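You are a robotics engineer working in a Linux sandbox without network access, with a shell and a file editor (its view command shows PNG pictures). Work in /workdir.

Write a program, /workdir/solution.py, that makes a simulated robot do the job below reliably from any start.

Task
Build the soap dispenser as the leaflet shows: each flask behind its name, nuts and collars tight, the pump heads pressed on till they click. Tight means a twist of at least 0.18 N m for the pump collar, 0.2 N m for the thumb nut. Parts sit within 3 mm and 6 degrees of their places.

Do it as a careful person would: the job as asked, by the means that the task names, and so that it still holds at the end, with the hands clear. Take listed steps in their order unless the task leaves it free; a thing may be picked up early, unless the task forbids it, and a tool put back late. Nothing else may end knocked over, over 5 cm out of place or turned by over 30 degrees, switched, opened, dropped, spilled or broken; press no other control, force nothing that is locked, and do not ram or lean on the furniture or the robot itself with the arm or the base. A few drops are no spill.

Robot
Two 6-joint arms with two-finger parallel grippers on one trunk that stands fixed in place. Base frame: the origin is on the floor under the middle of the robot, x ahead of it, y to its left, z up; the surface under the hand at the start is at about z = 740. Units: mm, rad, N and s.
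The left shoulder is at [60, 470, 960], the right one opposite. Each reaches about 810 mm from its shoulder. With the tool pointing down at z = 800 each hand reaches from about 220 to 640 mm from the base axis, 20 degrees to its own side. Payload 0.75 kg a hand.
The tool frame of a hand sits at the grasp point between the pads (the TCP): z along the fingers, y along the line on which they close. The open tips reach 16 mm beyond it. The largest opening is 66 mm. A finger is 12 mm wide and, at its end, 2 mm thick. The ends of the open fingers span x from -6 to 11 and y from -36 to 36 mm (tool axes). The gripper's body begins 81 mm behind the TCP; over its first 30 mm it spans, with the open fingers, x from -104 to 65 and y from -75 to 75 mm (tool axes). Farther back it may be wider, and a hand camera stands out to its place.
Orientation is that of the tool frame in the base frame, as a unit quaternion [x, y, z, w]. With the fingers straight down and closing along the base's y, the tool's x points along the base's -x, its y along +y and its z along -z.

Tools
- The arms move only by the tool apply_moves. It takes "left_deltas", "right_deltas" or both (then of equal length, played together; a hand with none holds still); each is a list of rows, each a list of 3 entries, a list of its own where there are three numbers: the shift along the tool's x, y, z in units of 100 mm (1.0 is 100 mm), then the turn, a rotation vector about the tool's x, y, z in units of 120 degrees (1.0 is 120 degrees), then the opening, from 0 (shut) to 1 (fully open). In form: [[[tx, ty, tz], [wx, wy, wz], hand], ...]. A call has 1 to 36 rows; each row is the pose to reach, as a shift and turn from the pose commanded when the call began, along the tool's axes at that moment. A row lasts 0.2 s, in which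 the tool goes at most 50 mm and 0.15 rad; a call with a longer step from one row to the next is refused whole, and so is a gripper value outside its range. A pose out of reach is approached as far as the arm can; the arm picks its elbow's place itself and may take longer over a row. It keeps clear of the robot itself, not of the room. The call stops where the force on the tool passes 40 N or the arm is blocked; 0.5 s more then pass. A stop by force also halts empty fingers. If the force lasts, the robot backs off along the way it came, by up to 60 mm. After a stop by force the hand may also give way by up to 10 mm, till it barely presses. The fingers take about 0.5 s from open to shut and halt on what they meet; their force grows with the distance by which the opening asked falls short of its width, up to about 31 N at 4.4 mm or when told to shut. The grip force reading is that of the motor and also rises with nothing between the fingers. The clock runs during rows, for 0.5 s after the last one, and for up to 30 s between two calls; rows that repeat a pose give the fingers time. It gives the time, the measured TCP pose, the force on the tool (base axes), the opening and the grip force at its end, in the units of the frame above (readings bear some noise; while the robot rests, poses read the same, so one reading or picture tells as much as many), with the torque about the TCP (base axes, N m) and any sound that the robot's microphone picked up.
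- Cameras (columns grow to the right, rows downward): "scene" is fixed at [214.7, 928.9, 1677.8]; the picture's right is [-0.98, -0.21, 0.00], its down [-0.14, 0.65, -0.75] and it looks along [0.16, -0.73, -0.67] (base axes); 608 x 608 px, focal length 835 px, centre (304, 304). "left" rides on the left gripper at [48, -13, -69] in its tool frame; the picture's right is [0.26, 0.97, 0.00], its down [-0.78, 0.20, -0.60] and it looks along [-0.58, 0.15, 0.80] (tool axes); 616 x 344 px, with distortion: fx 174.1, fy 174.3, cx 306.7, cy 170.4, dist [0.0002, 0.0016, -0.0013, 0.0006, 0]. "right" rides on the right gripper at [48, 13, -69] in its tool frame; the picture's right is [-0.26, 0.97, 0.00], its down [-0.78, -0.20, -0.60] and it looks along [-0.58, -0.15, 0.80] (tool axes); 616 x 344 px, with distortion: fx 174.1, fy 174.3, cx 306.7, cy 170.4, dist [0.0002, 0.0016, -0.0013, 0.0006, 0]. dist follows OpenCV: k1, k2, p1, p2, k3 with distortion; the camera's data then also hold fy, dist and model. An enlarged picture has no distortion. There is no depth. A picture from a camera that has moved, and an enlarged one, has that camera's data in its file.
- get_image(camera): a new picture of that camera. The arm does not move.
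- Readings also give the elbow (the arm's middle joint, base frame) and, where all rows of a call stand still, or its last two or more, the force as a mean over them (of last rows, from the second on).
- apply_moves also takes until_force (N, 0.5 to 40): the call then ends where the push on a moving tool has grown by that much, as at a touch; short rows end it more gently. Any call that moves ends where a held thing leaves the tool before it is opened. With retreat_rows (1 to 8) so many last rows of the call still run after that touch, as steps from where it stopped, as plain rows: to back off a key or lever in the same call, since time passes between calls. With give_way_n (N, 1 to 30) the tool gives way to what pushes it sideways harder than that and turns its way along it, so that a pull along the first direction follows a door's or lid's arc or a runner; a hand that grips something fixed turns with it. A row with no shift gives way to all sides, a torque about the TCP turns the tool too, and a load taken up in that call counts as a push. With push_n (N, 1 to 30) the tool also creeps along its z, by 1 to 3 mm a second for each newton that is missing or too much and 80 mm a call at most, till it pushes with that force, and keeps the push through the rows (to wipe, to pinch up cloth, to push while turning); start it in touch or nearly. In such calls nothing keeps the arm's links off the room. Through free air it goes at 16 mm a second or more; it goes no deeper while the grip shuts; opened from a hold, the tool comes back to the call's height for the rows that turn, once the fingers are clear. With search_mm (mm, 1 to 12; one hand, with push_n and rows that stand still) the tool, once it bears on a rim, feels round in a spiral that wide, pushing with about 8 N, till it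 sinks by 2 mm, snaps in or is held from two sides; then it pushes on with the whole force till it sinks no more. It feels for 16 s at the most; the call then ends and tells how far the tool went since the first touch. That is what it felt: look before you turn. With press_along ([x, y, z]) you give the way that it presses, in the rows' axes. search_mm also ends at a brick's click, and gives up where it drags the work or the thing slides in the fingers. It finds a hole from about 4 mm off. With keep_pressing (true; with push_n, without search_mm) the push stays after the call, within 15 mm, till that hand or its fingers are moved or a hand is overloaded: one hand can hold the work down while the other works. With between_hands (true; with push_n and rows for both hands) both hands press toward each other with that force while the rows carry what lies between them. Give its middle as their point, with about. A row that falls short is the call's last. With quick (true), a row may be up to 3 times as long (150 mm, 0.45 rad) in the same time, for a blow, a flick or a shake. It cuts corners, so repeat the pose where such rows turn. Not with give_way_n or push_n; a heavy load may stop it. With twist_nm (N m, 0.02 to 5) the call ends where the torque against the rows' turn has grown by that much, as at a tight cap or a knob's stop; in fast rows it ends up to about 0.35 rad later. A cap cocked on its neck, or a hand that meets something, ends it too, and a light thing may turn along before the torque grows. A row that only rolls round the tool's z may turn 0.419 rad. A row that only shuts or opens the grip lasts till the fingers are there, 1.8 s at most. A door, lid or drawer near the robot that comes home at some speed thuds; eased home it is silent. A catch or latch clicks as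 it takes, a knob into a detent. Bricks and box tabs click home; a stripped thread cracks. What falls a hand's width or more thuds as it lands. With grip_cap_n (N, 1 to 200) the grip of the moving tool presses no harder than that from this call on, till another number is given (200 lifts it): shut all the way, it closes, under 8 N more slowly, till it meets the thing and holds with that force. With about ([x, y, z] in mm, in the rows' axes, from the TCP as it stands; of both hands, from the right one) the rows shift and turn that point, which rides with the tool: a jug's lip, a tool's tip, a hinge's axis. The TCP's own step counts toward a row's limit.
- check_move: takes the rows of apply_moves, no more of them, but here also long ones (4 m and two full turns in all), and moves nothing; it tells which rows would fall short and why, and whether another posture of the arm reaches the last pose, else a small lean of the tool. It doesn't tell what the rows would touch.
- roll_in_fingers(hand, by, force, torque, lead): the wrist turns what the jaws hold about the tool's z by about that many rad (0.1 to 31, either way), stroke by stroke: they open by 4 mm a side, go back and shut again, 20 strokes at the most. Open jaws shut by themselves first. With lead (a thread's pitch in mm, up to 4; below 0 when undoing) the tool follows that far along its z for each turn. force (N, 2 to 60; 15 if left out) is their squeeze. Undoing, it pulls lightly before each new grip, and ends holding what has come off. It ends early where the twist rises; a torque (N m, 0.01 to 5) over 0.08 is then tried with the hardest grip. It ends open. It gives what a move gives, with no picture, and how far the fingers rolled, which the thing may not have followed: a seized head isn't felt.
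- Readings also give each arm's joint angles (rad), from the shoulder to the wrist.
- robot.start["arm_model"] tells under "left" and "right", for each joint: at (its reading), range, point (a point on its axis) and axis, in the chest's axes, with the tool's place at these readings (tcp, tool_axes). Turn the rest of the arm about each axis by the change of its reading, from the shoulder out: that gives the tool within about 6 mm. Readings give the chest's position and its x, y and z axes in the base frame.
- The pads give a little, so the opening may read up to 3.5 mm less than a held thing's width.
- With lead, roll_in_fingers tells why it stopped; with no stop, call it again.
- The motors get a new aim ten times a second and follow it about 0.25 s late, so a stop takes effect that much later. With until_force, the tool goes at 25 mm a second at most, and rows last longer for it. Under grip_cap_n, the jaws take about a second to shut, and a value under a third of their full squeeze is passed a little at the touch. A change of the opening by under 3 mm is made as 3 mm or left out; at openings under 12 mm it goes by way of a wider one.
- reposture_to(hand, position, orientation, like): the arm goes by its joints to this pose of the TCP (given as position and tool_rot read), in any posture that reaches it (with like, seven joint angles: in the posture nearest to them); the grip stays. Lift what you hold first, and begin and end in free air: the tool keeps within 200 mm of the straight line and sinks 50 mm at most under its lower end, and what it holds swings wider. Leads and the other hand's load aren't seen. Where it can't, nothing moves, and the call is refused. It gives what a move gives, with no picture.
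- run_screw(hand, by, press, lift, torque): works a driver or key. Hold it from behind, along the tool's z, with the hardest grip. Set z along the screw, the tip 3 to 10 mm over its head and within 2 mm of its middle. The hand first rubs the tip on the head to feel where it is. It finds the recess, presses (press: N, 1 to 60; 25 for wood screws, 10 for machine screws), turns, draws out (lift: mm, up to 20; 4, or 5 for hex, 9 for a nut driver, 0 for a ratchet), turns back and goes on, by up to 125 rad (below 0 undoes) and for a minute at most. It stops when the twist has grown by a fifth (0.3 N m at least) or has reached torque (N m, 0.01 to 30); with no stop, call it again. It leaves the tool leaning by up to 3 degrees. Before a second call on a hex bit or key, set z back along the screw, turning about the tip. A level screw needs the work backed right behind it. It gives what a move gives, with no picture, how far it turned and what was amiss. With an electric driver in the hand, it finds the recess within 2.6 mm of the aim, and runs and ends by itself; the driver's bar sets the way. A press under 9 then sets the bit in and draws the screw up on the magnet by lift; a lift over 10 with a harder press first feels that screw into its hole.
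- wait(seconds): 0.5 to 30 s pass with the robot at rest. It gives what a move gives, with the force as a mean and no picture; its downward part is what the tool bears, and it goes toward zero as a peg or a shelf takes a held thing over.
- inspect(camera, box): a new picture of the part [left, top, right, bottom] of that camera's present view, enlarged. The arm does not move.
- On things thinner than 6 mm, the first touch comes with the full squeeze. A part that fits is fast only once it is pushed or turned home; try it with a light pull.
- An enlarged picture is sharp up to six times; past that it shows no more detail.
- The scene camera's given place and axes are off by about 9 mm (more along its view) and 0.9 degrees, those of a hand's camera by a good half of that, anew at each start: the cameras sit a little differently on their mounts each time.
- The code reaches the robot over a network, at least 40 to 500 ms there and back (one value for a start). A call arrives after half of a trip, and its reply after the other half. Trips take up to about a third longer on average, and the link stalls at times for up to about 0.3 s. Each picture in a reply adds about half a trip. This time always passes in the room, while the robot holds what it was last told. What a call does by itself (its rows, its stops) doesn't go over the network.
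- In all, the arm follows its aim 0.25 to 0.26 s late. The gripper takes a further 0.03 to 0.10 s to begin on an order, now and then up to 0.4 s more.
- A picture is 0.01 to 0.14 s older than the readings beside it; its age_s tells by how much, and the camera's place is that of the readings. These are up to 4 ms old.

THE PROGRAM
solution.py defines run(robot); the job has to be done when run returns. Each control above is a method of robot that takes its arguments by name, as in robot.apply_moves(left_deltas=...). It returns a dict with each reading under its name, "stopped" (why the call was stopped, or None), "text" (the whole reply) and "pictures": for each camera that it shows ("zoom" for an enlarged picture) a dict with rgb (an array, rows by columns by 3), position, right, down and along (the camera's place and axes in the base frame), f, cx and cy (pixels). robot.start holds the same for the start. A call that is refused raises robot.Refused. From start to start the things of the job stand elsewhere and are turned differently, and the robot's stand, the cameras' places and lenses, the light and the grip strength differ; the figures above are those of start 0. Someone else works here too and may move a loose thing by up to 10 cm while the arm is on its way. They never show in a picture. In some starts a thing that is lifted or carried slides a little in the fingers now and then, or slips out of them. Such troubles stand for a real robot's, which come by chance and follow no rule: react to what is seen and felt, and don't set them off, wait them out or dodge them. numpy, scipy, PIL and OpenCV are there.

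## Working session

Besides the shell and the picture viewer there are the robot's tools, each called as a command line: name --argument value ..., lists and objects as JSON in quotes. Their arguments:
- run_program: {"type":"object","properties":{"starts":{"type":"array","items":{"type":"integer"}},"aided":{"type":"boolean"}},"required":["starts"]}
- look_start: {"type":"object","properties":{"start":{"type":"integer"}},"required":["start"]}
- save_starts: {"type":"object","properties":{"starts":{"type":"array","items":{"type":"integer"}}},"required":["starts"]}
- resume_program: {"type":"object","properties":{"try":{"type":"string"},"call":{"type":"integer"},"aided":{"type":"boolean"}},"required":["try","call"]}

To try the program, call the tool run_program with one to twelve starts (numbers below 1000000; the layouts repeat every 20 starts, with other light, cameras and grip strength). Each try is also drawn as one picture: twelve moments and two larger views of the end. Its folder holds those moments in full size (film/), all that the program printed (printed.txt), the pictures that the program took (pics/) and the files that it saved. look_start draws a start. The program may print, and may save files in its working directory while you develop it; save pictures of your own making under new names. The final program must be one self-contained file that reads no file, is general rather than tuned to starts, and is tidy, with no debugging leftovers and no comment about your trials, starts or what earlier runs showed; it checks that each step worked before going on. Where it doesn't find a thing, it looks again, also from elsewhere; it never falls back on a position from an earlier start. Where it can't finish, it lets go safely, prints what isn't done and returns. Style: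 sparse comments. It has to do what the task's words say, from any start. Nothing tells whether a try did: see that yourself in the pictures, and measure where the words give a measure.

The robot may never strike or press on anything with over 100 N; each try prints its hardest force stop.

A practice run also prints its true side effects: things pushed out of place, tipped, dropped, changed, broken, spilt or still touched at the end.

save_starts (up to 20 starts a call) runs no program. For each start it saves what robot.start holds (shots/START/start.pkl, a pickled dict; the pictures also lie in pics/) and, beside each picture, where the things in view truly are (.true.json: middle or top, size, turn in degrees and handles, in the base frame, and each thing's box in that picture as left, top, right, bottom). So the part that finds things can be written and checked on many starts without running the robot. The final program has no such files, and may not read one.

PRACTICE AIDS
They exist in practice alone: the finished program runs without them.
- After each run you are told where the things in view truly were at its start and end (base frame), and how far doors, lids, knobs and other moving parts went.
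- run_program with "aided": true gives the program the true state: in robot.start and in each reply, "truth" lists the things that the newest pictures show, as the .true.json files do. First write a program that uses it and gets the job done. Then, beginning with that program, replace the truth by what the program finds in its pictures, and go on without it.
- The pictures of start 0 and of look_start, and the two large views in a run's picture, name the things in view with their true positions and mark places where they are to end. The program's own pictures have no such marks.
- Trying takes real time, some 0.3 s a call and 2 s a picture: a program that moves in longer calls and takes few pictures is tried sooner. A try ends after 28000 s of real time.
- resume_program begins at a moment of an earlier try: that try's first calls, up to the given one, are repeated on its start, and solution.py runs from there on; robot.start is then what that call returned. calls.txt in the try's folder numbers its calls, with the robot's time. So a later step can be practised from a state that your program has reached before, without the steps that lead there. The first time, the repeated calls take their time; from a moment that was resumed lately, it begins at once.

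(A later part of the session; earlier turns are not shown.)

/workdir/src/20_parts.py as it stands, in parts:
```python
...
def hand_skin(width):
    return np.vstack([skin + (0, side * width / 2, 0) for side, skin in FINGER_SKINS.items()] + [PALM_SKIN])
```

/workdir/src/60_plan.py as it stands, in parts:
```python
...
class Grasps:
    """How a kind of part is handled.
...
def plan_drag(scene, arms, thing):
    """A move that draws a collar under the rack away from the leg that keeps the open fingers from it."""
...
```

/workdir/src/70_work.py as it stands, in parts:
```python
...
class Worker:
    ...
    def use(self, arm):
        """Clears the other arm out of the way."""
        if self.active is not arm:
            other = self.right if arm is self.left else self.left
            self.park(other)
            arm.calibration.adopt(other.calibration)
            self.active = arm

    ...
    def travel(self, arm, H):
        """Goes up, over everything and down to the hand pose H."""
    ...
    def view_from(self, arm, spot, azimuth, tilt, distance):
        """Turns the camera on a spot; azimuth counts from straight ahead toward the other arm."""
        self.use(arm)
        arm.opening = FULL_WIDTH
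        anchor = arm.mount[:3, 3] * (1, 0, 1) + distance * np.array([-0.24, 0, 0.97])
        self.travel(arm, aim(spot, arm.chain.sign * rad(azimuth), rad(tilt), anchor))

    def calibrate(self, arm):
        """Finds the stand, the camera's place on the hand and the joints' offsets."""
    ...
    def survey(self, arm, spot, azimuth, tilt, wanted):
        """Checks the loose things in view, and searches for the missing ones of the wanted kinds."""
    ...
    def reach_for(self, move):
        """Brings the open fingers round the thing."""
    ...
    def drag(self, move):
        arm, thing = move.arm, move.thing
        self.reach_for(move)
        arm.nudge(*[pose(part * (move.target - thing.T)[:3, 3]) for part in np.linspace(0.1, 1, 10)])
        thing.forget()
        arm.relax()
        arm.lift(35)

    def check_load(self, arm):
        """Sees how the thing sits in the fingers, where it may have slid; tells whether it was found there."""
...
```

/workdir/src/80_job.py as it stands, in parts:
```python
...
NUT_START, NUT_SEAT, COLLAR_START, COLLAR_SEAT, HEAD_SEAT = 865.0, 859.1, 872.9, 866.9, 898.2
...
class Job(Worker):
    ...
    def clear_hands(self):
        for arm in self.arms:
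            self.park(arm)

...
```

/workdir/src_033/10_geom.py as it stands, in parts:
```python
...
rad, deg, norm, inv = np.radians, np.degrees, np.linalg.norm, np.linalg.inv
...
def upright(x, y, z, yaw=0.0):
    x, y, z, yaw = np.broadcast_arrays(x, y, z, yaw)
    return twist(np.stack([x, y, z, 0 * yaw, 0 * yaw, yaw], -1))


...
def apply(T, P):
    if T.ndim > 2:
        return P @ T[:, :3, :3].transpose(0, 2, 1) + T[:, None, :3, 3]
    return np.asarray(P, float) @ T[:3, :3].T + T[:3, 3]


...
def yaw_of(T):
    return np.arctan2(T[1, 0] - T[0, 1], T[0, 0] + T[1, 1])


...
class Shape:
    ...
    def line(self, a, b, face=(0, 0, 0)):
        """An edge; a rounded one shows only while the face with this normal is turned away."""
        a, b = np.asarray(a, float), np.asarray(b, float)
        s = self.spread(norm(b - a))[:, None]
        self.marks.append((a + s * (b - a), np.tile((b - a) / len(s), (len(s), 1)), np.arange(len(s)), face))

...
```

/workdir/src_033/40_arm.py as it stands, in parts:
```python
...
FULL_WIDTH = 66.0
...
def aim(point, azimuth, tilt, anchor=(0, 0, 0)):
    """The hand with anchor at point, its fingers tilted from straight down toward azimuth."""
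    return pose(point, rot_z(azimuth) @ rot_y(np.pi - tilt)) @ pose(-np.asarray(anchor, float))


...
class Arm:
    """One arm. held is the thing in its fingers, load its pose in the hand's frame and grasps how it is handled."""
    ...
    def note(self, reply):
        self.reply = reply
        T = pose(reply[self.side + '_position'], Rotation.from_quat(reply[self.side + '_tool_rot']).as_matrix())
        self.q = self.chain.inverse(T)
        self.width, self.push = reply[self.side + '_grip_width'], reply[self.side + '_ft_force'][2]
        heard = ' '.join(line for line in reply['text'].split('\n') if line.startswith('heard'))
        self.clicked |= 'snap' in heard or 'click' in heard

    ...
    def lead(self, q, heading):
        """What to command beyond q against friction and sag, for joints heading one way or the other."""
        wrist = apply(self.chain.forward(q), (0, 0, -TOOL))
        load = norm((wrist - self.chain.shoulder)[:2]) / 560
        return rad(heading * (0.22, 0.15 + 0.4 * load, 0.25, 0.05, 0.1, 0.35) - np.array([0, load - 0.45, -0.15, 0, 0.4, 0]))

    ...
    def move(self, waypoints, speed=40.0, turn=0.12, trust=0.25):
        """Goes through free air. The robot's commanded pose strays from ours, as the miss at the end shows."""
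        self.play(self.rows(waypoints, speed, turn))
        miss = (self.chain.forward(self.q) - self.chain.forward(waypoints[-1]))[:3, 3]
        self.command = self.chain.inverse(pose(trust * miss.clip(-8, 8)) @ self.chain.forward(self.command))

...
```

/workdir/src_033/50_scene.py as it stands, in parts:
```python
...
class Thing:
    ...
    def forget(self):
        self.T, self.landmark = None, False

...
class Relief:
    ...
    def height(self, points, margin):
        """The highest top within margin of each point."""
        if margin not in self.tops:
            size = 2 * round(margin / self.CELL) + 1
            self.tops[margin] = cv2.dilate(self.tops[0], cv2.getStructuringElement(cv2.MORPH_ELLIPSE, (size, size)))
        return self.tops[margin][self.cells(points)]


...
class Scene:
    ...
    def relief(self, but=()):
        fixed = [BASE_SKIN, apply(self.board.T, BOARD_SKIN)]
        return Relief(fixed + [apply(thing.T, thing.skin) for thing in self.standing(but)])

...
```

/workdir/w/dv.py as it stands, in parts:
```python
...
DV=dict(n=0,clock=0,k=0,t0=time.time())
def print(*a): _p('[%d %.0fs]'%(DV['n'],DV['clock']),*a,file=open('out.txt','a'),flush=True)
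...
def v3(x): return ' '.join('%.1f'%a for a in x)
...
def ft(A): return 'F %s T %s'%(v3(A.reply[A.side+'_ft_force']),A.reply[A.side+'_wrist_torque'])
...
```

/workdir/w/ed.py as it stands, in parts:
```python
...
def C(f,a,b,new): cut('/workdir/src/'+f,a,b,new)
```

```bash
cd /workdir && cat src/50_scene.py; sed -n 1,60p src/20_parts.py
```

```text
# Seeing the board

FINE = (2.5, 1.5, 1.0, 0.6, 0.4)
COARSE = (6, 5, 4, 3, 2) + FINE
SCATTER = np.random.default_rng(0).normal(size=(600, 6))

# Ranges of lightness, red over green and green over blue, as logarithms relative to the board.
TONES = {'shampoo flask': ((-1.6, -0.7, 0.25), (0.4, -0.15, 1.3)),
         'body wash flask': ((-1.6, 0.33, 0.35), (0.4, 0.9, 1.5)),
         'lotion flask': ((-0.45, 0.02, -0.03), (1.2, 0.2, 0.18)),
         'nut': ((-1.0, 0.0, 0.14), (1.5, 0.45, 1.3)),
         'tray': ((-2.0, -0.03, -0.12), (-0.2, 0.2, 0.1)),
         'head': ((-2.0, -0.06, -0.12), (-0.12, 0.2, 0.1)),
         'yoke': ((-0.4, -0.02, -0.12), (1.5, 0.2, 0.1)),
         'collar': ((-1.0, -0.08, -0.15), (1.5, 0.18, 0.14)),
         'insert': ((-0.6, -0.05, -0.08), (1.5, 0.22, 0.2))}
PERIODS = {'tray': np.pi, 'yoke': np.pi, 'flask': np.pi / 2, 'head': 2 * np.pi}

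# How a toppled part lies: its turn about x, then about its own axis, in degrees.
TOPPLED = {'flask': [(90, 0)], 'insert': [(85, 0)], 'collar': [(90, 0), (180, 0)],
           'head': [(76, 18), (-76, -18), (90, 0), (180, 0)]}


class Fixture:
    """The stand, or something fixed to the board."""

    def __init__(self, shape):
        self.shape, self.T, self.placed, self.landmark = shape, np.eye(4), shape is BASE, True


class Thing:
    """A part of the kit. T is None while it is held or not found; a landmark sits at a known place."""

    def __init__(self, kind, name=None, T=None):
        self.kind, self.name, self.T = kind, name or kind, T
        self.placed, self.landmark, self.origin = False, T is not None, T
        self.missed, self.lost_at = False, None
        self.shape, self.period = SHAPES[kind], PERIODS.get(kind)
        self.skin = self.shape.skin(3.0)
        self.middle, self.top = self.skin[:, 2].mean() * UP, self.skin[:, 2].max() * UP
        self.radius = norm(self.skin[:, :2], axis=1).max()
        self.core = np.random.default_rng(0).choice(self.middle + 0.7 * (self.skin - self.middle), 40, replace=False)
        self.lies = [np.eye(4)]
        for angles in TOPPLED.get(kind, ()):
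            T = pose(R=Rotation.from_euler('XZ', rad(angles)).as_matrix()) @ pose(-self.middle)
            self.lies.append(raised(T, -apply(T, self.skin)[:, 2].min()))

    def forget(self):
        self.T, self.landmark = None, False

    def miss(self):
        """Forgets a thing that could not be taken; from the second time on it is sought as if it had fallen."""
        self.missed, self.lost_at = True, self.T[:2, 3] if self.missed else None
        self.forget()

    def settle(self, T, height):
        """Stands the thing upright under where its top was seen."""
        self.T = upright(*apply(T, self.top)[:2], height, yaw_of(T))

    def likeness(self, tones, view, candidates, scale=1.0):
        """The share of the thing that has its colour, at each pose in the camera's frame."""
        low, high = TONES[self.name]
        like = np.all((tones > low) & (tones < high), axis=2)
        uv = view.project(apply(candidates, self.middle + scale * (self.core - self.middle)))
        ok = view.inside(uv, 0)
        u, v = np.moveaxis(np.where(ok[..., None], uv + 0.5, 0).astype(int), 2, 0)
        return (like[v, u] & ok).mean(1)


class Relief:
    """The height of what stands at each place."""
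    CELL, CORNER, SIZE = 1.5, np.array([-420.0, -540.0]), (440, 720)

    def __init__(self, skins):
        points = np.vstack(skins)
        tops = np.zeros(self.SIZE, np.float32)
        np.maximum.at(tops, self.cells(points), points[:, 2])
        self.tops = {0: cv2.morphologyEx(tops, cv2.MORPH_CLOSE, np.ones((5, 5), np.uint8))}

    def cells(self, points):
        index = np.round((points[..., :2] - self.CORNER) / self.CELL).astype(int)
        return tuple(index[..., k].clip(0, self.SIZE[k] - 1) for k in (0, 1))

    def height(self, points, margin):
        """The highest top within margin of each point."""
        if margin not in self.tops:
            size = 2 * round(margin / self.CELL) + 1
            self.tops[margin] = cv2.dilate(self.tops[0], cv2.getStructuringElement(cv2.MORPH_ELLIPSE, (size, size)))
        return self.tops[margin][self.cells(points)]


def best_fit(views, shape, T, others, frame, spread, enough=0.82):
    """Fits from T and from the likeliest poses round it, until one fit finds enough edges."""
    spread = spread if np.ndim(spread) == 2 else np.diag(np.square(spread))
    best = fit(views, shape, T, others, frame, spread, FINE)
    if best.share < enough:
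        candidates = frame @ twist(SCATTER @ np.linalg.cholesky(spread).T) @ inv(frame) @ T
        score = sum(rate(view, shape, T, others, candidates, 1.3 if view.f < 260 else 2.5) for view in views)
        for C in candidates[np.argsort(-score)[:3]]:
            best = max(best, fit(views, shape, C, others, frame, spread, FINE[1:], T), key=lambda seen: seen.share)
    return best


def fit_lengthwise(views, shape, T, others, frame, spread, enough):
    """Fits a long thing, whose sides also fit where it lies well off along them."""
    best = best_fit(views, shape, T, others, frame, spread, enough)
    slid = [fit(views, shape, C, others, C, [0.01, 1, 0.01, 1e-4, 1e-4, 1e-4], FINE[2:])
            for C in best.T @ upright(0, span(45, 2), 0)]
    tried = [(inv(T) @ best.T)[1, 3]]
    for option in sorted(slid, key=lambda seen: -seen.merit):
        y = (inv(T) @ option.T)[1, 3]
        if len(tried) < 4 and np.abs(y - tried).min() > 2.5:
            tried.append(y)
            other = best_fit(views, shape, T @ pose((0, y, 0)), others, frame, spread, enough)
            if other.merit > 1.1 * best.merit and other.share > best.share + 0.025:
                best = other
    return best


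def search(views, shape, T, others, offsets, tries, reaches):
    """Fits from the likeliest of many poses far round T."""
    candidates = T @ twist(offsets)
    score, fits = rate(views[0], shape, T, others, candidates, 2.5), []
    for _ in range(tries):
        C = candidates[score.argmax()]
        fits.append(fit(views, shape, C, others, np.eye(4), [25, 25, 25, 0.07, 0.07, 0.07], reaches))
        score[norm(candidates[:, :3, 3] - C[:3, 3], axis=1) < 2.5 * reaches[0]] = -1
    return max(fits, key=lambda seen: seen.share)


def calibrate_mount(arm, view):
    """Finds where the camera sits on the hand from the fingers in its picture."""
    shape, T = fingers(arm.width), inv(arm.mount)
    rough = search([view], shape, T, [], grid(*[span(24, 2)] * 3, [0], [0], [0]), 6, COARSE[3:]).T
    return fit([view], shape, rough, [], np.eye(4), [5, 5, 5, 0.02, 0.02, 0.02], FINE, pose(rough[:3, 3], T[:3, :3]))


class Scene:
    def __init__(self):
        self.stand, self.rack, self.board = Fixture(BASE), Fixture(RACK), Fixture(BOARD)
        self.things = [Thing('tray'), *[Thing('flask', name) for name in FLASKS], Thing('yoke', T=YOKE_REST),
                       *[Thing('insert', T=T) for T in RACK_PLACES],
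                       *[Thing(kind) for kind in 2 * ['nut'] + 3 * ['head'] + 3 * ['collar']]]

    def standing(self, but=()):
        return [thing for thing in self.things if thing.T is not None and thing not in but]

    def loose(self, name):
        return [thing for thing in self.things if thing.name == name and not thing.placed]

    def holders(self, thing):
        """The free places that are made to hold such a thing."""
        places = [self.board.T @ T for T in {'yoke': [YOKE_REST], 'insert': RACK_PLACES}.get(thing.kind, ())]
        if thing.kind == 'insert':
            places += [upright(0, y, INSERT_SEAT) for y in POCKETS]
        taken = [other.T for other in self.standing() if other.kind == thing.kind]
        return [T for T in places if all(norm((T - U)[:3, 3]) > 15 for U in taken)]

    def relief(self, but=()):
        fixed = [BASE_SKIN, apply(self.board.T, BOARD_SKIN)]
        return Relief(fixed + [apply(thing.T, thing.skin) for thing in self.standing(but)])

    def landmarks(self):
        return [self.stand, self.rack, self.board] + [thing for thing in self.things if thing.landmark]

    def blockers(self, arm, sought):
        """What may hide the sought things from the arm's camera."""
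        to_camera, hand = inv(arm.camera), inv(arm.mount)
        others = [(fingers(arm.width), hand, 1.0)]
        if arm.held and arm.held not in sought:
            others.append((arm.held.shape, hand @ arm.load, 1.0))
        return others + [(other.shape, to_camera @ other.T, -0.25 if other.landmark else 0.5)
                         for other in [self.stand, self.rack] + self.standing() if other not in sought]

    @staticmethod
    def noise(arm, seen):
        """The covariance of a sighting, in the hand's frame."""
        R, p = arm.mount[:3, :3], arm.mount[:3, 3]
        to_hand = np.block([[R, np.cross(p, R.T).T], [np.zeros((3, 3)), R]])
        return to_hand @ (4 * seen.cov + np.diag([0.15] * 3 + [0.001] * 3) ** 2) @ to_hand.T

    def take_in(self, arm, seen, on_stand=True):
        """Refines the calibration; where that shifts the board, what lies on it goes along."""
        calibration = arm.calibration
        calibration.update(arm.q, inv(arm.mount @ seen.T), self.noise(arm, seen), on_stand)
        motion = calibration.board(calibration.state) @ inv(self.board.T)
        for thing in [self.board, self.rack] + [thing for thing in self.standing() if not on_plate(thing.T)]:
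            thing.T = motion @ thing.T

    def locate(self, arm, views):
        """Searches the pictures for the board with the stand, wherever it is."""
        marks = self.landmarks()
        offsets = grid(span(140, 7), span(160, 7), [0], [0], [0], span(rad(16), rad(4)))
        group = Group([(mark.shape, mark.T) for mark in marks])
        return search(views, group, inv(arm.camera), self.blockers(arm, marks), offsets, 6, COARSE)

    def sight(self, arm, views, marks):
        """Fits landmarks near where they are expected and, if that works, refines the calibration."""
        group, on_stand = Group([(mark.shape, mark.T) for mark in marks]), self.stand in marks
        T, others = inv(arm.camera), self.blockers(arm, marks)
        spread = 2 * arm.calibration.spread(arm.q, on_stand) + np.diag([0.7, 0.7, 0.7, 0.002, 0.002, 0.002]) ** 2
        seen = best_fit(views, group, T, others, inv(arm.mount), spread)
        seen = fit(views, group, seen.T, others, np.eye(4), [4, 4, 4, 0.015, 0.015, 0.015], FINE[-2:], T)
        if on_stand and arm.calibration.loose and seen.share < 0.72 and seen.count > 40:
            offsets = grid(span(30, 3), span(30, 3), [0], [0], [0], span(rad(8), rad(2)))
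            afar = search(views, group, T, others, offsets, 2, COARSE[3:])
            level = lean_of(arm.camera @ afar.T) < 0.025 and abs(apply(arm.camera @ afar.T, PIVOT)[2] - PIVOT[2]) < 4
            if level and afar.share > max(seen.share + 0.08, 0.65) and afar.count > 120:
                arm.calibration.loosen(10)
                self.take_in(arm, afar)
                return True
        miss = untwist(arm.mount @ seen.T @ arm.hand)
        if miss @ inv(spread + self.noise(arm, seen)) @ miss < 16:
            good = seen.count > 80 and seen.share > 0.62 or seen.count > 35 and seen.share > 0.8
        else:
            good = seen.count > 150 and seen.share > 0.82
        if good:
            self.take_in(arm, seen, on_stand)
        return good

    def sight_each(self, arm, views):
        """Sights the board and then the stand; tells whether the stand was found."""
        arm.calibration.loosen(0.3)
        self.sight(arm, views, [mark for mark in self.landmarks() if not mark.placed])
        return self.sight(arm, views, [mark for mark in self.landmarks() if mark.placed])

    def match(self, arm, views, thing, T, frame, spread):
        """Fits a thing near T. All poses, the fit's too, are in the stand's frame."""
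        to_camera, others = inv(arm.camera), self.blockers(arm, [thing])
        method = fit_lengthwise if thing.radius > 50 and (thing is arm.held or not on_plate(T)) else best_fit
        seen = method(views, thing.shape, to_camera @ T, others, to_camera @ frame, spread, 0.88)
        seen.T = arm.camera @ seen.T
        return seen

    def match_resting(self, arm, views, thing, T, shift=3.0, height=1.2, lean=0.004):
        if lean_of(T) > 0.15:
            return self.match(arm, views, thing, T, pose(apply(T, thing.middle)), [shift, shift, 2, 0.06, 0.06, 0.06])
        turn = 0.15 if thing.kind == 'head' else 0.7 * shift / thing.radius if thing.period else 0.001
        return self.match(arm, views, thing, T, pose(T[:3, 3]), [shift, shift, height, lean, lean, turn])

    def match_fallen(self, arm, thing, T):
        """Fits a thing that lies only roughly like T."""
        size = min(norm(thing.skin - thing.middle, axis=1).max(), 60)
        view, to_camera = arm.picture(apply(T, thing.skin), 8 + 0.3 * size), inv(arm.camera)
        others, spread = self.blockers(arm, [thing]), np.array(2 * [2 + 0.12 * size] + [5, 0.2, 0.2, 0.2])
        for scale, blur in ((1, 7), (0.6, 5), (0.35, 3.5), (0.2, 2.5)):
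            poses = about(apply(T, thing.middle), twist(scale * spread * SCATTER)) @ T
            T = poses[rate(view, thing.shape, to_camera @ T, others, to_camera @ poses, blur).argmax()]
        frame, spread = pose(apply(T, thing.middle)), [3, 3, 3, 0.08, 0.08, 0.08]
        fits = [self.match(arm, [view], thing, T, frame, spread)]
        if thing.kind in ('flask', 'yoke') and 0.55 < fits[0].share < 0.9:
            # The upper face of a long thing also fits where the thing is rolled about it.
            T = fits[0].T
            axis, face = (T[:3, 2], 22 * UP) if thing.kind == 'flask' else (T[:3, 1], 0)
            rolls = about(apply(T, thing.middle) + face, twist(np.outer(span(0.6, 0.15), np.r_[0, 0, 0, axis])))
            fits += [self.match(arm, [view], thing, roll @ T, frame, spread) for roll in rolls]
        return max(fits, key=lambda seen: seen.merit)

    def bears(self, thing, T):
        """Whether the thing would rest in a holder or on something at T, neither afloat nor sunk in."""
        if any(norm(apply(T - holder, thing.middle)) < 10 for holder in self.holders(thing)):
            return True
        points = apply(T, thing.skin)
        gaps = points[:, 2] - np.maximum(floor_at(*points[:, :2].T), self.relief([thing]).height(points, 0))
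        return gaps.min() < 7 and np.mean(gaps < -7) < 0.15

    def visible(self, arm, view, points):
        X = apply(inv(arm.camera), points)
        shown = view.inside(view.project(X)) & (X[:, 2] > 30)
        shown[shown] = ~fingers(arm.width).hides(arm.mount[:3, 3], apply(arm.mount, X[shown]), 1.0)
        return shown

    def tones(self, arm, view):
        board = apply(self.board.T, grid(np.arange(-235, 70, 10), span(330, 10), [BOARD_TOP]))
        uv = view.project(apply(inv(arm.camera), board[self.visible(arm, view, board)])).astype(int)
        level = np.log(view.tone - 37)
        level -= np.median(level[uv[:, 1], uv[:, 0]] if len(uv) > 20 else level.reshape(-1, 3), axis=0)
        return np.dstack([level.mean(2), level[..., 0] - level[..., 1], level[..., 1] - level[..., 2]])

    def floor(self, thing):
        """Points on the board and the table at which the thing could stand."""
        step = 3.0 if thing.radius < 20 else 4.0
        spots = grid(np.arange(-280, 120, step), span(420, step))
        spots = apply(self.board.T, np.c_[spots, floor_at(*spots.T)])
        return spots[(self.relief([thing]).height(spots, 6) < BOARD_TOP) | under_rack(spots, 12)]

    def ground(self, thing, middle, reach):
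        """Points round the middle onto which the thing may have fallen."""
        spots = middle[:2] + grid(span(reach, 3.5), span(reach, 3.5))
        flat = self.relief([other for other in self.things if other.kind not in ('tray', 'yoke')]).height(spots, 0)
        spots = np.c_[spots, np.maximum(floor_at(*spots.T), flat * (flat < 785))]
        return spots[self.relief([thing]).height(spots, 0) <= spots[:, 2]]

    def candidates(self, arm, view, thing, spots, lie=np.eye(4), bulk=0.0):
        """The likeliest poses of the thing in this lie: in a holder or on one of the spots.

        bulk is the weight given to its colour filling the whole outline.
        """
        to_camera, tones = inv(arm.camera), self.tones(arm, view)
        holders = [] if lean_of(lie) else self.holders(thing)
        distinct = [T for T in holders if self.visible(arm, view, apply(T, thing.core)).mean() > 0.5]
        if thing.kind == 'insert' and not lean_of(lie):
            return distinct
        radius = norm(apply(lie, thing.skin)[:, :2], axis=1).max()
        period = 2 * np.pi if abs(lie[2, 2]) < 0.5 else thing.period
        shapes = [thing.shape] + [HOLES] * (thing.kind == 'yoke')
        spots, found = spots[self.visible(arm, view, spots + apply(lie, thing.middle))], []
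        for yaw in np.arange(0, period, 7 / radius) if period else [0.0]:
            poses = upright(*spots.T, yaw) @ lie
            like = thing.likeness(tones, view, to_camera @ poses)
            poses, like = poses[like > 0.45], like[like > 0.45]
            cells = np.unique(np.round(poses[:, :2, 3] / 90), axis=0, return_inverse=True)[1].ravel()
            for cell in np.unique(cells):
                here = np.flatnonzero(cells == cell)
                C = to_camera @ poses[here]
                score = sum(rate(view, shape, C[len(C) // 2], [], C, 1.3, 90) for shape in shapes) + 0.1 * like[here]
                if bulk:
                    score += bulk * thing.likeness(tones, view, C, 1.35)
                found += [(score[k], poses[here[k]]) for k in np.argsort(-score)[:12]]
        for _, T in sorted(found, key=lambda entry: -entry[0]):
            if len(distinct) < 4 and all(np.abs(apply(T, thing.core) - apply(U, thing.core)).max() > 9 for U in distinct):
                distinct.append(T)
        return distinct


TABLE_TOP, BOARD_TOP, PLATE_TOP, CRADLE_TOP = 740.0, 752.0, 764.0, 799.3
POST_TOP, STUD_TOP, NECK_TOP, INSERT_SEAT = 854.1, 872.1, 878.0, 777.9
BOARD_NEAR, BOARD_FAR, BOARD_SIDE = -240.3, 77.8, 338.8
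POCKETS, STUDS, TRAY_X = (60.0, 0.0, -60.0), (110.1, -110.1), -59.05
FLASKS = ('shampoo flask', 'body wash flask', 'lotion flask')
YOKE_REST = upright(-205.3, 0, 764)
RACK_MIDDLE = -245.35
RACK_PLACES = [upright(34.9, RACK_MIDDLE + y, 755.6) for y in (55.05, 0, -55.05)]


def floor_at(x, y):
    return np.where((x > BOARD_NEAR) & (x < BOARD_FAR) & (np.abs(y) < BOARD_SIDE), BOARD_TOP, TABLE_TOP)


def on_plate(T):
    return -90 < T[0, 3] < 39 and abs(T[1, 3]) < 125


def under_rack(points, reach=0.0):
    """Which points lie between the rack's legs, well below its bar and at most reach in front of it."""
    x, y, z = np.moveaxis(points, -1, 0)
    return (x > 17 - reach) & (np.abs(y - RACK_MIDDLE) < 57 + reach) & (z < 824)


def board_shape():
    s = Shape(4.0)
    s.box(BOARD_NEAR, BOARD_FAR, -BOARD_SIDE, BOARD_SIDE, TABLE_TOP, BOARD_TOP)
    return s


def blocks_shape():
    s = Shape(2.0)
    for y in (-85, 85):
        s.block(-229, -181.5, y - 5, y + 5, BOARD_TOP, PLATE_TOP)
    return s


def base_shape():
    s = Shape(2.0)
    s.box(-89.4, 38.4, -124.1, 124.1, BOARD_TOP, PLATE_TOP)
    for rail in ((-86.05, -81.3, -49.75, 49.75), (-36.8, -32.2, -49.75, 49.75),
                 (-80.0, -38.2, 86.3, 90.9), (-80.0, -38.2, -90.9, -86.3)):
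        s.box(*rail, PLATE_TOP, 768.3)
    s.box(-26.5, 26.5, -89.9, 89.9, PLATE_TOP, CRADLE_TOP, solid=False)
    for m in (-1, 1):
        s.block(m * 23.05, m * 26.5, -89.9, 89.9, PLATE_TOP, CRADLE_TOP)
        s.block(-26.5, 26.5, m * 23.05, m * 36.95, PLATE_TOP, CRADLE_TOP)
        s.block(-26.5, 26.5, m * 83.05, m * 89.9, PLATE_TOP, CRADLE_TOP)
    for y in POCKETS:
        for z in (PLATE_TOP, CRADLE_TOP):
            s.frame(-23.05, 23.05, y - 23.05, y + 23.05, z)
    for y in STUDS:
        s.cone(5.97, PLATE_TOP, 5.97, POST_TOP, 0, y)
        s.cone(2.97, POST_TOP, 2.97, STUD_TOP - 1.2, 0, y)
        for r, z in ((5.97, PLATE_TOP), (5.97, POST_TOP), (2.0, STUD_TOP)):
            s.ring(r, z, 0, y)
    return s
```

```bash
cd /workdir && sed -n 60,192p src/20_parts.py; cat /tmp/c3.py; cat w/e10.py; cat w/ed.py; cat w/moved.py
```

```text
def rack_shape():
    s = Shape(2.0)
    s.box(17.2, 52.7, -330.15, -160.5, 850.8, 855.4)
    for y in (-330.15, -168.0):
        s.box(17.2, 52.7, y, y + 7.5, BOARD_TOP, 850.8)
    return s


def holes_shape():
    s = Shape(1.5)
    for y in POCKETS:
        s.ring(13.3, 5, 0, y)
    for y in STUDS:
        s.ring(3.9, 5, 0, y)
    return s


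def yoke_shape():
    s = holes_shape()
    s.box(-20.7, 20.7, -122.8, 122.8, 0, 5)
    return s


def knurled_shape(radius, rim, bore, height, chamfer, underside=()):
    s = Shape(0.8)
    s.cone(radius, 1, radius, height - chamfer)
    s.cone(rim, 0, rim, height, outline=False)
    s.ring(rim, height)
    s.ring(bore, height)
    s.ring(radius, 0.5, face=-UP)
    for r in underside:
        s.ring(r, 0, face=UP)
    return s


def head_shape():
    s = Shape(0.8)
    for cone in ((9.3, 0, 9.3, 12.9), (12.44, 12.9, 12.44, 19.8), (12.44, 19.8, 11.04, 22)):
        s.cone(*cone)
    for r, z in ((4.9, 0), (9.3, 0), (12.44, 12.9), (11.04, 22)):
        s.ring(r, z)
    s.box(-33.35, -10, -3.16, 3.16, 14.5, 20.6)
    return s


def insert_shape():
    s = Shape(1.0)
    for cone in ((2.87, 0, 2.87, 63.4), (2.87, 63.4, 7.87, 70.6), (7.87, 70.6, 7.87, 99.6),
                 (6.95, 101.7, 6.95, 118.9), (3.35, 119.6, 3.35, 130.3)):
        s.cone(*cone)
    s.cone(11.3, 99.6, 11.3, 101.7, outline=False)
    for r, z in ((11.3, 99.6), (11.3, 101.7), (6.95, 101.7), (6.5, 119.6), (2.66, 131)):
        s.ring(r, z)
    return s


def flask_shape():
    s = Shape(1.5)
    s.solid(np.r_[grid((-21.8, 21.8), (-19, 19), (0, 88.5)), grid((-19, 19), (-21.8, 21.8), (0, 88.5))])
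    for x, y in grid((-18.8, 18.8), (-18.8, 18.8)):
        s.cone(3, 3, 3, 85.5, x, y, solid=False)
    s.frame(-21.1, 21.1, -21.1, 21.1, 0.7, 3)
    s.frame(-20.9, 20.9, -20.9, 20.9, 88.5, 3)
    s.cone(12, 92, 12, 114)
    s.ring(11.45, 114)
    s.ring(9.84, 114)
    for side in range(4):
        label = grid([21.82], (-17.6, 17.6), (44.5, 78.8))[[0, 1, 3, 2]] @ rot_z(side * np.pi / 2)
        for k in range(4):
            s.line(label[k], label[k - 1])
    return s


def tray_shape():
    s = Shape(1.5)
    s.block(-20.3, 20.3, -84.3, 84.3, 1.1, 6.2)
    for m in (-1, 1):
        s.block(m * 18.45, m * 20.3, -84.3, 84.3, 1.1, 17.8)
        s.block(-20.3, 20.3, m * 82.45, m * 84.3, 1.1, 17.8)
    for inset, z, lip in ((0.7, 1.1, 0), (0.45, 17.7, 1), (2.55, 17.8, -1), (4.55, 6.2, 0)):
        s.frame(inset - 21, 21 - inset, inset - 85, 85 - inset, z, 3, lip)
    return s


def finger_shape(side):
    """The shut finger on one side, in the hand's frame: the tool's, but centred on the tips."""
    def inner(x, z):
        return np.array([x, side * 0.1 * (16 - z), z])

    def outer(x, y, z):
        return np.array([x, side * y, z])

    s = Shape(0.8)
    front, back, tip = inner(5.74, 16), inner(-4.3, 16), outer(5.74, 1.68, 16)
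    heel, knuckle, palm, window = inner(-28.6, -52), outer(16.24, 24.9, -37), inner(16.5, -39), inner(-0.5, -1.7)
    s.solid([front, back, tip, heel, knuckle, palm, outer(-4.3, 1.68, 16), outer(-28.6, 24.9, -52),
             inner(10, -60), outer(10, 26, -60)])
    root = (17, -39), (22, -50), (22, -58), (16, -68), (16, -85), (-25, -85), (-28, -55)
    s.solid([inner(x, z) for x, z in root] + [outer(x, 27, z) for x, z in root])
    for a, b, part in ((front, back, 1), (back, heel, 0.92), (tip, knuckle, 0.9), (front, palm, 0.9),
                       (window, inner(-18.6, -52), 1), (window, inner(6.04, -35), 1)):
        s.line(a, a + part * (b - a))
    return s


def palm_shape():
    s = Shape(1.0)
    s.block(-28, 26, -76, 76, -104, -80)
    s.block(-32, 26, -26, 26, -215, -104)
    s.block(-107, -32, -24, 24, -135, -92)
    s.solid([(x, y, z) for x, z in ((38, -75), (52, -63), (64, -78), (52, -90), (24, -92)) for y in (-23, 23)])
    return s


BOARD, BLOCKS, BASE, RACK, HOLES = board_shape(), blocks_shape(), base_shape(), rack_shape(), holes_shape()
SHAPES = {'tray': tray_shape(), 'flask': flask_shape(), 'yoke': yoke_shape(), 'head': head_shape(),
          'insert': insert_shape(), 'nut': knurled_shape(13.17, 12.68, 3.23, 13, 1),
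          'collar': knurled_shape(16.7, 15.86, 7.46, 16, 2, (12.8, 16.0))}
LEAFLET_SKIN = grid(np.arange(125, 240, 3), span(300, 3), [1010])
BASE_SKIN, BOARD_SKIN = BASE.skin(3.0), np.vstack([RACK.skin(3.0), BLOCKS.skin(3.0), LEAFLET_SKIN])
FINGERS = {side: finger_shape(side) for side in (-1, 1)}
FINGER_SKINS = {side: finger.skin(3.5) for side, finger in FINGERS.items()}
PALM_SKIN = palm_shape().skin(8.0)


def fingers(width):
    return Group([(finger, pose((0, side * width / 2, 0))) for side, finger in FINGERS.items()])


def hand_skin(width):
    return np.vstack([skin + (0, side * width / 2, 0) for side, skin in FINGER_SKINS.items()] + [PALM_SKIN])
src=open('/tmp/c1.py').read();exec(src[:src.index("print('    '")])
def show(tag,G):
    print(tag)
    for x in (17,25,33,41,49,57):
        row=''
        for y in np.arange(-186,-307,-4):
            c=(pose_cost(A,relief,upright(x,y,752)@G.poses[-4:],G.opening,G.clear)).min();row+='%3d'%c if np.isfinite(c) else '  .'
        print('%3d'%x,row)
print('   ',''.join('%3d'%(-y%100) for y in np.arange(-186,-307,-4)))
show('now',G);show('hook',HOOK)
# start 115 from the third collar on
def main(W):
    DV['cap']=2600;DV['n']=1096
    for A in W.arms:
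        A.note(A.robot.start);A.command=A.q+A.lead(A.q,np.zeros(6));A.opening=A.width
    W.active=W.left
    for t,y in zip(W.scene.things[-3:],(0,60,None)):
        t.T=None if y is None else upright(0,y,COLLAR_SEAT);t.placed=y is not None
    f,i=W.placed('flask')[2],W.placed('insert')[2]
    W.put('collar',upright(*f.T[:2,3],COLLAR_START),i,f);W.clear_hands()
import re
def sub(f,a,b):
    s=open(f).read();assert s.count(a)==1,(f,a,s.count(a));open(f,'w').write(s.replace(a,b))
def cut(f,a,b,new):
    s=open(f).read();i=s.index(a);j=s.index(b,i) if b else len(s);open(f,'w').write(s[:i]+new+s[j:])
def S(f,a,b): sub('/workdir/src/'+f,a,b)
def C(f,a,b,new): cut('/workdir/src/'+f,a,b,new)
# share of randomly moved parts without a plan
exec(open('/workdir/w/lib.py').read())
rng=np.random.default_rng(1)
CK={'tray':('find_stand',upright(TRAY_X,0,PLATE_TOP)),'flask':('set_tray',upright(0,0,PLATE_TOP)),'nut':('set_yoke',upright(0,110.1,NUT_START)),'collar':('set_inserts',upright(0,0,COLLAR_START)),'head':('screw_collars',upright(0,0,HEAD_SEAT))}
N=int(sys.argv[1])
for kind in sys.argv[2:]:
    bad=[];n=0;t0=time.time();far=0
    while n<N:
        s=rng.choice([109,110,111,112,113,114,116,117,118,119,120]);st=pickle.load(open('/workdir/runs/033_start%d/ck_%s.pkl'%(s,CK[kind][0]),'rb'));S=Scene()
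        for t,d in zip(S.things,st['things']): t.__dict__.update(d)
        P=named0(s)
        for t in S.things:
            if not t.placed and not t.landmark:
                k=[i for i,p in enumerate(P) if p[1]==t.kind and (t.kind!='flask' or p[0]==t.name)]
                t.T=P.pop(k[0])[2] if k else None
        arms=[FakeArm('left'),FakeArm('right')]
        for a,d in zip(arms,st['arms']): a.calibration.__dict__.update(d['cal'])
        for rep in range(10):
            th=rng.choice([t for t in S.standing() if t.kind==kind]);T0=th.T;rel=S.relief([th])
            a=rng.uniform(0,6.28);T=pose(rng.uniform(30,100)*np.array([np.cos(a),np.sin(a),0]))@T0;X=apply(T,th.skin)
            if floor_at(*X[:,:2].T).min()<750 or ((rel.height(X,3)>753)&~((X[:,0]>0)&(abs(X[:,1]+245.3)<74))).any(): continue
            n+=1;th.T=T;G=GRASPS[kind]
            if not any(np.isfinite(pose_cost(A,rel,T@G.poses,G.opening,G.clear)).any() for A in arms[::1 if T[1,3]>0 else -1]):
                far+=1
                if plan(S,arms,[th],CK[kind][1]) is None: bad.append(T[:2,3].round().astype(int))
            th.T=T0
    print(kind,n,'no usual grasp',far,'no plan',len(bad),*bad[:25],'%.0fs'%(time.time()-t0),flush=True)
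```

```bash
cd /workdir && python3 - <<'E'
exec(open('w/ed.py').read())
C('70_work.py','    def view_from(','    def calibrate(','''    def view_from(self, arm, spot, azimuth, tilt, distance):
        """Turns the camera on a spot, from as near as there is room; azimuth counts toward the other arm."""
        self.use(arm)
        arm.opening, relief, skin = FULL_WIDTH, self.scene.relief(), hand_skin(FULL_WIDTH)
        for extra in range(0, 120, 10):
            anchor = arm.mount[:3, 3] * (1, 0, 1) + (distance + extra) * np.array([-0.24, 0, 0.97])
            H = aim(spot, arm.chain.sign * rad(azimuth), rad(tilt), anchor)
            points = apply(H, skin)
            if np.all(points[:, 2] > relief.height(points, 24) + 22):
                break
        self.travel(arm, H)

''')
E
python3 /tmp/c3.py 115; cat w/build.py; tail -30 w/dv.py
```

```text
     86 90 94 98  2  6 10 14 18 22 26 30 34 38 42 46 50 54 58 62 66 70 74 78 82 86 90 94 98  2  6
now
 17   5  5  5  3  2  2  1  1  1  1  1  1  1  1  1  1  1  1  1  1  1  1  1  1  1  1  1  1  2  2  2
 25   .  .  .  3  3  2  2  1  1  1  1  1  1  1  1  1  1  1  1  1  1  1  1  1  1  1  1  7  .  .  .
 33   .  .  .  9  9  2  2  2  2  2  1  1  1  1  1  1  1  1  1  2  2  2  2  2  2  2  7  .  .  .  .
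 41   .  .  .  .  .  8  5  5  2  2  2  2  2  2  2  2  2  2  2  2  2  2  3  4  4  .  .  .  .  .  .
 49   .  .  .  .  .  .  .  .  7  4  4  4  4  4  4  4  4  4  4  4  4  4  .  .  .  .  .  .  .  .  .
 57   .  .  .  .  .  .  .  .  .  .  .  .  .  .  .  .  .  .  .  .  .  .  .  .  .  .  .  .  .  .  .
hook
 17   2  1  1  1  1  1  1  1  1  1  1  1  1  1  1  1  1  1  1  1  1  1  1  1  1  1  1  1  1  1  1
 25   2  2  2  2  2  2  1  2  2  1  1  1  1  1  1  1  1  1  1  1  1  1  1  1  1  1  1  1  1  1  1
 33   3  2  2  2  2  3  2  2  2  1  1  1  1  2  2  2  2  2  2  2  2  2  2  2  2  2  2  2  2  2  2
 41   .  5  5  5  5  4  3  2  2  2  2  2  2  2  2  2  2  2  2  2  2  2  2  2  2  3  3  3  4  4  .
 49   .  .  .  .  .  7  7  7  7  7  7  7  7  7  7  7  7  8  8  8  8  8  8  8  8  8  8  8  .  .  .
 57   .  .  .  .  .  .  .  .  .  .  .  .  .  .  .  .  .  .  .  .  .  .  .  .  .  .  .  .  .  .  .
import glob,sys,base64,zlib,pickle
s=''.join(open(f).read() for f in sorted(glob.glob('/workdir/src/*.py')))
st=[pickle.load(open(f,'rb')) for f in sys.argv[1:] if f.endswith('.pkl')]
if st: s+='\nSTATE=%r\n'%base64.b64encode(zlib.compress(pickle.dumps(st)));print('calls',[a['n'] for a in st])
for f in sys.argv[1:]:
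    if f.endswith('.py'): s+='\n\n'+open(f).read()
compile(s,'s','exec');open('/workdir/solution.py','w').write(s)
    pickle.dump(st,open('ck_%s.pkl'%tag,'wb'));print('CHECKPOINT',tag,DV['n'])
def worker(robot):
    robot=Counting(robot)
    if 'STATE' not in globals(): return Job(robot)
    st=pickle.loads(zlib.decompress(base64.b64decode(STATE)))
    st=min(st,key=lambda s:sum(np.abs(Chain(sd).forward(a['q'])[:3,3]-robot.start[sd+'_position']).max() for sd,a in zip(('left','right'),s['arms'])))
    W=Job.__new__(Job);W.scene=Scene();DV['n']=st['n'];W.arms=[];W.mishaps=Trouble,robot.Refused;DV['tag']=st['tag']
    W.scene.board.T=W.scene.rack.T=st['board'];W.stand_seen=False
    W.seats={W.scene.things[i]:T for i,T in st['seats'].items()}
    for t,d in zip(W.scene.things,st['things']): t.__dict__.update(d)
    for side,d in zip(('left','right'),st['arms']):
        A=Arm.__new__(Arm);A.robot,A.side,A.chain=robot,side,Chain(side);A.__dict__.update(d)
        A.held=None if d['held'] is None else W.scene.things[d['held']]
        A.calibration=Calibration(A.chain,np.eye(4));A.calibration.__dict__.update(d['cal'])
        A.lens=View.__new__(View);A.lens.f,A.lens.centre=d['lens'];A.reply=robot.start;W.arms.append(A)
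    W.left,W.right=W.arms;W.active=st['active'] and getattr(W,st['active']);return W
def steps(W,skip=()):
    S=W.steps();names=[f.__name__ for _,f in S]
    for _,f in S[names.index(DV['tag'])+1 if 'tag' in DV else 0:]:
        if f.__name__ in skip: continue
        try: f()
        except Trouble as t:
            print('STEP FAILED',f.__name__,t)
            W.give_up();return
        checkpoint(W,f.__name__)
def main(W): steps(W)
def run(robot):
    try: main(worker(robot))
    except Exception: print(traceback.format_exc())
    print('END real %.0f'%(time.time()-DV['t0']),'moves %.0f pics %.0f'%(DV.get('apply_moves',0),DV.get('inspect',0)))
```

```bash
cd /workdir && python3 - <<'E'
exec(open('w/ed.py').read())
C('70_work.py','    def drag(','    def check_load(','''    def drag(self, move):
        arm, thing = move.arm, move.thing
        self.reach_for(move)
        arm.relax()
        arm.move(arm.line(arm.hand, move.target @ inv(thing.T) @ arm.hand), 4)
        thing.forget()
        arm.lift(35)

''')
E
cat > w/e11.py <<'E'
# start 115: repeated drags of the collar under the rack
def main(W):
    DV['cap']=2100;DV['n']=1096
    for A in W.arms:
        A.note(A.robot.start);A.command=A.q+A.lead(A.q,np.zeros(6));A.opening=A.width
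    W.active=W.left
    for t,y in zip(W.scene.things[-3:],(0,60,None)):
        t.T=None if y is None else upright(0,y,COLLAR_SEAT);t.placed=y is not None
    _lift=Arm.lift
    def lift(A,h): print('before lift',v3(apply(A.hand,Grasps.TIPS)),ft(A));_lift(A,h)
    Arm.lift=lift
    _relax=Arm.relax
    def relax(A):
        print('before relax',v3(apply(A.hand,Grasps.TIPS)),ft(A));_relax(A);print('relaxed',v3(apply(A.hand,Grasps.TIPS)),ft(A))
    Arm.relax=relax
    for k,goal in enumerate([None,(30,-270),(35,-295),None,(30,-225),(35,-195),None]):
        th=W.scene.things[-1]
        W.survey(W.right,(-130,-240,760),10,8,('collar',))
        if th.T is None: W.survey(W.right,(-20,-245,790),10,18,('collar',))
        if th.T is None: print('LOST');break
        m=plan_drag(W.scene,W.arms,th)
        if not np.isfinite(m.cost): print('no plan',th.T[:3,3]);break
        if goal: m.target=upright(*goal,th.T[2,3],yaw_of(th.T))
        print('DRAG',v3(th.T[:3,3]),'>',v3(m.target[:3,3]));W.drag(m)
    W.clear_hands()
E
python3 w/build.py w/dv.py w/e11.py runs/033_start115/ck_set_inserts.pkl
```

```text
calls [772]
```

resume_program --try "033_start115" --call 1096

```text
start 115: the program ran to its end; ended at 1554 s after 34 calls; force stops 0; side effects: none; picture: runs/035_start115/film.png
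truly, at the start (base frame, mm): shampoo flask middle [486.0, 207.0, 809.0], turned -91.0 degrees; pump insert middle [531.0, -170.0, 821.0], turned -96.0 degrees; body wash flask middle [573.0, 268.0, 809.0], turned -95.0 degrees; pump insert middle [525.0, -225.0, 821.0], turned -96.0 degrees; lotion flask middle [488.0, 317.0, 809.0], turned -89.0 degrees; pump insert middle [519.0, -280.0, 821.0], turned -96.0 degrees; locking yoke middle [313.0, 45.0, 766.0], turned -96.0 degrees; drip tray middle [329.0, 273.0, 761.0], turned 76.0 degrees; pump collar middle [453.0, -167.0, 760.0], turned -98.0 degrees; pump head middle [367.0, -142.0, 763.0], turned -96.0 degrees; pump collar middle [440.0, -214.0, 760.0], turned -96.0 degrees; pump head middle [360.0, -205.0, 763.0], turned -96.0 degrees; pump collar middle [423.0, -290.0, 760.0], turned -177.0 degrees; pump head middle [353.0, -268.0, 763.0], turned -96.0 degrees; thumb nut middle [291.0, -154.0, 758.0], turned -96.0 degrees; thumb nut middle [283.0, -224.0, 758.0], turned -96.0 degrees
truly, at the end (base frame, mm): shampoo flask middle [526.0, 81.0, 821.0], turned 172.0 degrees; pump insert middle [519.0, 22.0, 843.0], turned 35.0 degrees; body wash flask middle [519.0, 22.0, 821.0], turned 172.0 degrees; pump insert middle [513.0, -37.0, 843.0], turned -98.0 degrees; lotion flask middle [513.0, -38.0, 821.0], turned -6.0 degrees; pump insert middle [526.0, 82.0, 843.0], turned -149.0 degrees; locking yoke middle [519.0, 21.0, 857.0], turned -96.0 degrees; drip tray middle [461.0, 28.0, 773.0], turned -96.0 degrees; pump collar middle [525.0, -203.0, 768.0], turned -34.0 degrees; pump head middle [368.0, -143.0, 763.0], turned -96.0 degrees; pump collar middle [526.0, 81.0, 875.0], turned -99.0 degrees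; pump head middle [361.0, -205.0, 763.0], turned -96.0 degrees; pump collar middle [519.0, 22.0, 875.0], turned -66.0 degrees; pump head middle [354.0, -268.0, 763.0], turned -96.0 degrees; thumb nut middle [531.0, 131.0, 866.0], turned -51.0 degrees; thumb nut middle [507.0, -88.0, 866.0], turned 111.0 degrees
```

```bash
cd /workdir && grep -vE 'sight|match (head|insert)' runs/035_start115/out.txt | cut -c1-170 | head -40; grep -E '^(#|right_position|right_ft_force|right_grip_w)' runs/035_start115/calls.log | paste - - - - | sed -n 3,24p | cut -c1-170; ls runs/035_start115/ | grep collar | head
```

```text
[1096 0s] survey right (-130, -240, 760)
[1101 1523s]   match collar 0.93/113 -0.4 -1.9 -0.3 0.0 -0.0 -0.0 @ 43.3 -195.0 752.0
[1101 1523s] DRAG 42.9 -197.0 752.0 > 22.9 -237.0 752.0
[1101 1523s] reach_for collar right cost 8.2 direct False tilt 57 az 10 at 42.9 -197.0 752.0
[1104 1527s]   match collar 0.88/221 -3.0 0.2 1.1 0.1 -0.0 0.0 @ 43.9 -196.2 752.0
[1107 1531s]   match collar 0.87/214 1.1 -0.1 -0.6 0.0 -0.1 -0.0 @ 40.5 -196.1 753.1
[1112 1536s] reach_for -> None 2.2 1.8 4.0
[1112 1536s] before relax 49.2 -193.5 767.5 F -0.7 0.8 4.8 T [0.01, 0.16, 0.04]
[1113 1537s] relaxed 49.4 -193.5 767.2 F -3.5 -1.5 5.0 T [0.02, -0.03, -0.06]
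[1114 1540s] before lift 29.9 -234.6 762.7 F 3.9 5.2 -4.8 T [-0.02, 0.02, 0.02]
[1115 1542s] survey right (-130, -240, 760)
[1119 1546s]   match collar 0.50/62 2.6 -3.4 0.2 0.0 0.0 0.0 @ 36.8 -221.5 752.0
[1120 1546s]   match collar 0.26/37 -0.3 2.3 0.8 0.0 0.0 -0.0 @ 42.9 372.5 740.0
[1121 1546s]   match collar 0.53/66 -5.2 -6.0 -1.0 0.0 0.0 -0.0 @ 45.8 -218.5 752.0
[1122 1546s]   match collar 0.23/27 4.1 -1.9 0.6 -0.0 0.0 -0.0 @ 85.1 -173.8 740.0
[1122 1546s] survey right (-20, -245, 790)
[1126 1549s]   match collar 0.45/62 5.0 -3.4 0.1 -0.0 0.0 -0.0 @ 31.1 -221.1 752.0
[1127 1549s]   match collar 0.00/0 -0.0 -0.0 0.0 0.0 0.0 -0.0 @ 107.0 57.7 740.0
[1128 1549s]   match collar 0.00/0 0.0 0.0 0.0 0.0 0.0 -0.0 @ 113.3 150.7 740.0
[1129 1549s]   match collar 0.18/17 -0.4 -0.1 -0.1 0.0 0.0 0.0 @ 103.3 -164.3 740.0
[1129 1549s] LOST
[1130 1554s] END real 64 moves 47 pics 12
#1102 apply_moves {'right_deltas': 11}	right_position: [464.1, -154.3, 824.9]	right_ft_force: [0.1, 1.8, 3.1]	right_grip_width: 0.0
#1105 apply_moves {'right_deltas': 10}	right_position: [522.6, -161.8, 790.8]	right_ft_force: [-5.9, -4.4, 4.0]	right_grip_width: 0.0
#1108 apply_moves {'right_deltas': 1}	right_position: [525.2, -159.8, 785.2]	right_ft_force: [-5.5, -4.0, 4.3]	right_grip_width: 0.0
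#1109 apply_moves {'right_deltas': 1}	right_position: [525.9, -159.1, 782.7]	right_ft_force: [-4.6, -2.9, 4.9]	right_grip_width: 0.0
#1110 apply_moves {'right_deltas': 1}	right_position: [527.5, -158.7, 781.9]	right_ft_force: [-4.1, -2.3, 6.0]	right_grip_width: 0.0
#1111 apply_moves {'right_deltas': 1}	right_position: [527.9, -158.5, 781.7]	right_ft_force: [-5.6, -4.5, 8.4]	right_grip_width: 0.0
#1112 apply_moves {'right_deltas': 1}	right_position: [528.5, -158.7, 781.5]	right_ft_force: [-0.7, 0.8, 4.8]	right_grip_width: 0.0
#1113 apply_moves {'right_deltas': 1}	right_position: [528.9, -158.7, 781.4]	right_ft_force: [-3.5, -1.5, 5.0]	right_grip_width: 0.0
#1114 apply_moves {'right_deltas': 12}	right_position: [505.4, -197.2, 776.4]	right_ft_force: [3.9, 5.2, -4.8]	right_grip_width: 0.0
#1115 apply_moves {'right_deltas': 8}	right_position: [461.1, -194.7, 809.0]	right_ft_force: [5.7, 3.5, -6.2]	right_grip_width: 0.0
#1116 apply_moves {'right_deltas': 12}	right_position: [314.5, -204.9, 986.6]	right_ft_force: [-0.6, -0.6, -4.8]	right_grip_width: 65.9
#1123 apply_moves {'right_deltas': 3}	right_position: [380.7, -222.2, 1007.1]	right_ft_force: [-6.8, -4.5, -1.8]	right_grip_width: 65.9
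#1130 apply_moves {'right_deltas': 9}	right_position: [333.4, -478.0, 1052.9]	right_ft_force: [7.0, 1.1, 2.5]	right_grip_width: 65.9
o1101_1_collar.jpg
o1104_2_collar.jpg
o1107_3_collar.jpg
o1119_4_collar.jpg
o1120_5_collar.jpg
o1121_6_collar.jpg
o1122_7_collar.jpg
o1126_8_collar.jpg
o1127_9_collar.jpg
o1128_0_collar.jpg
```

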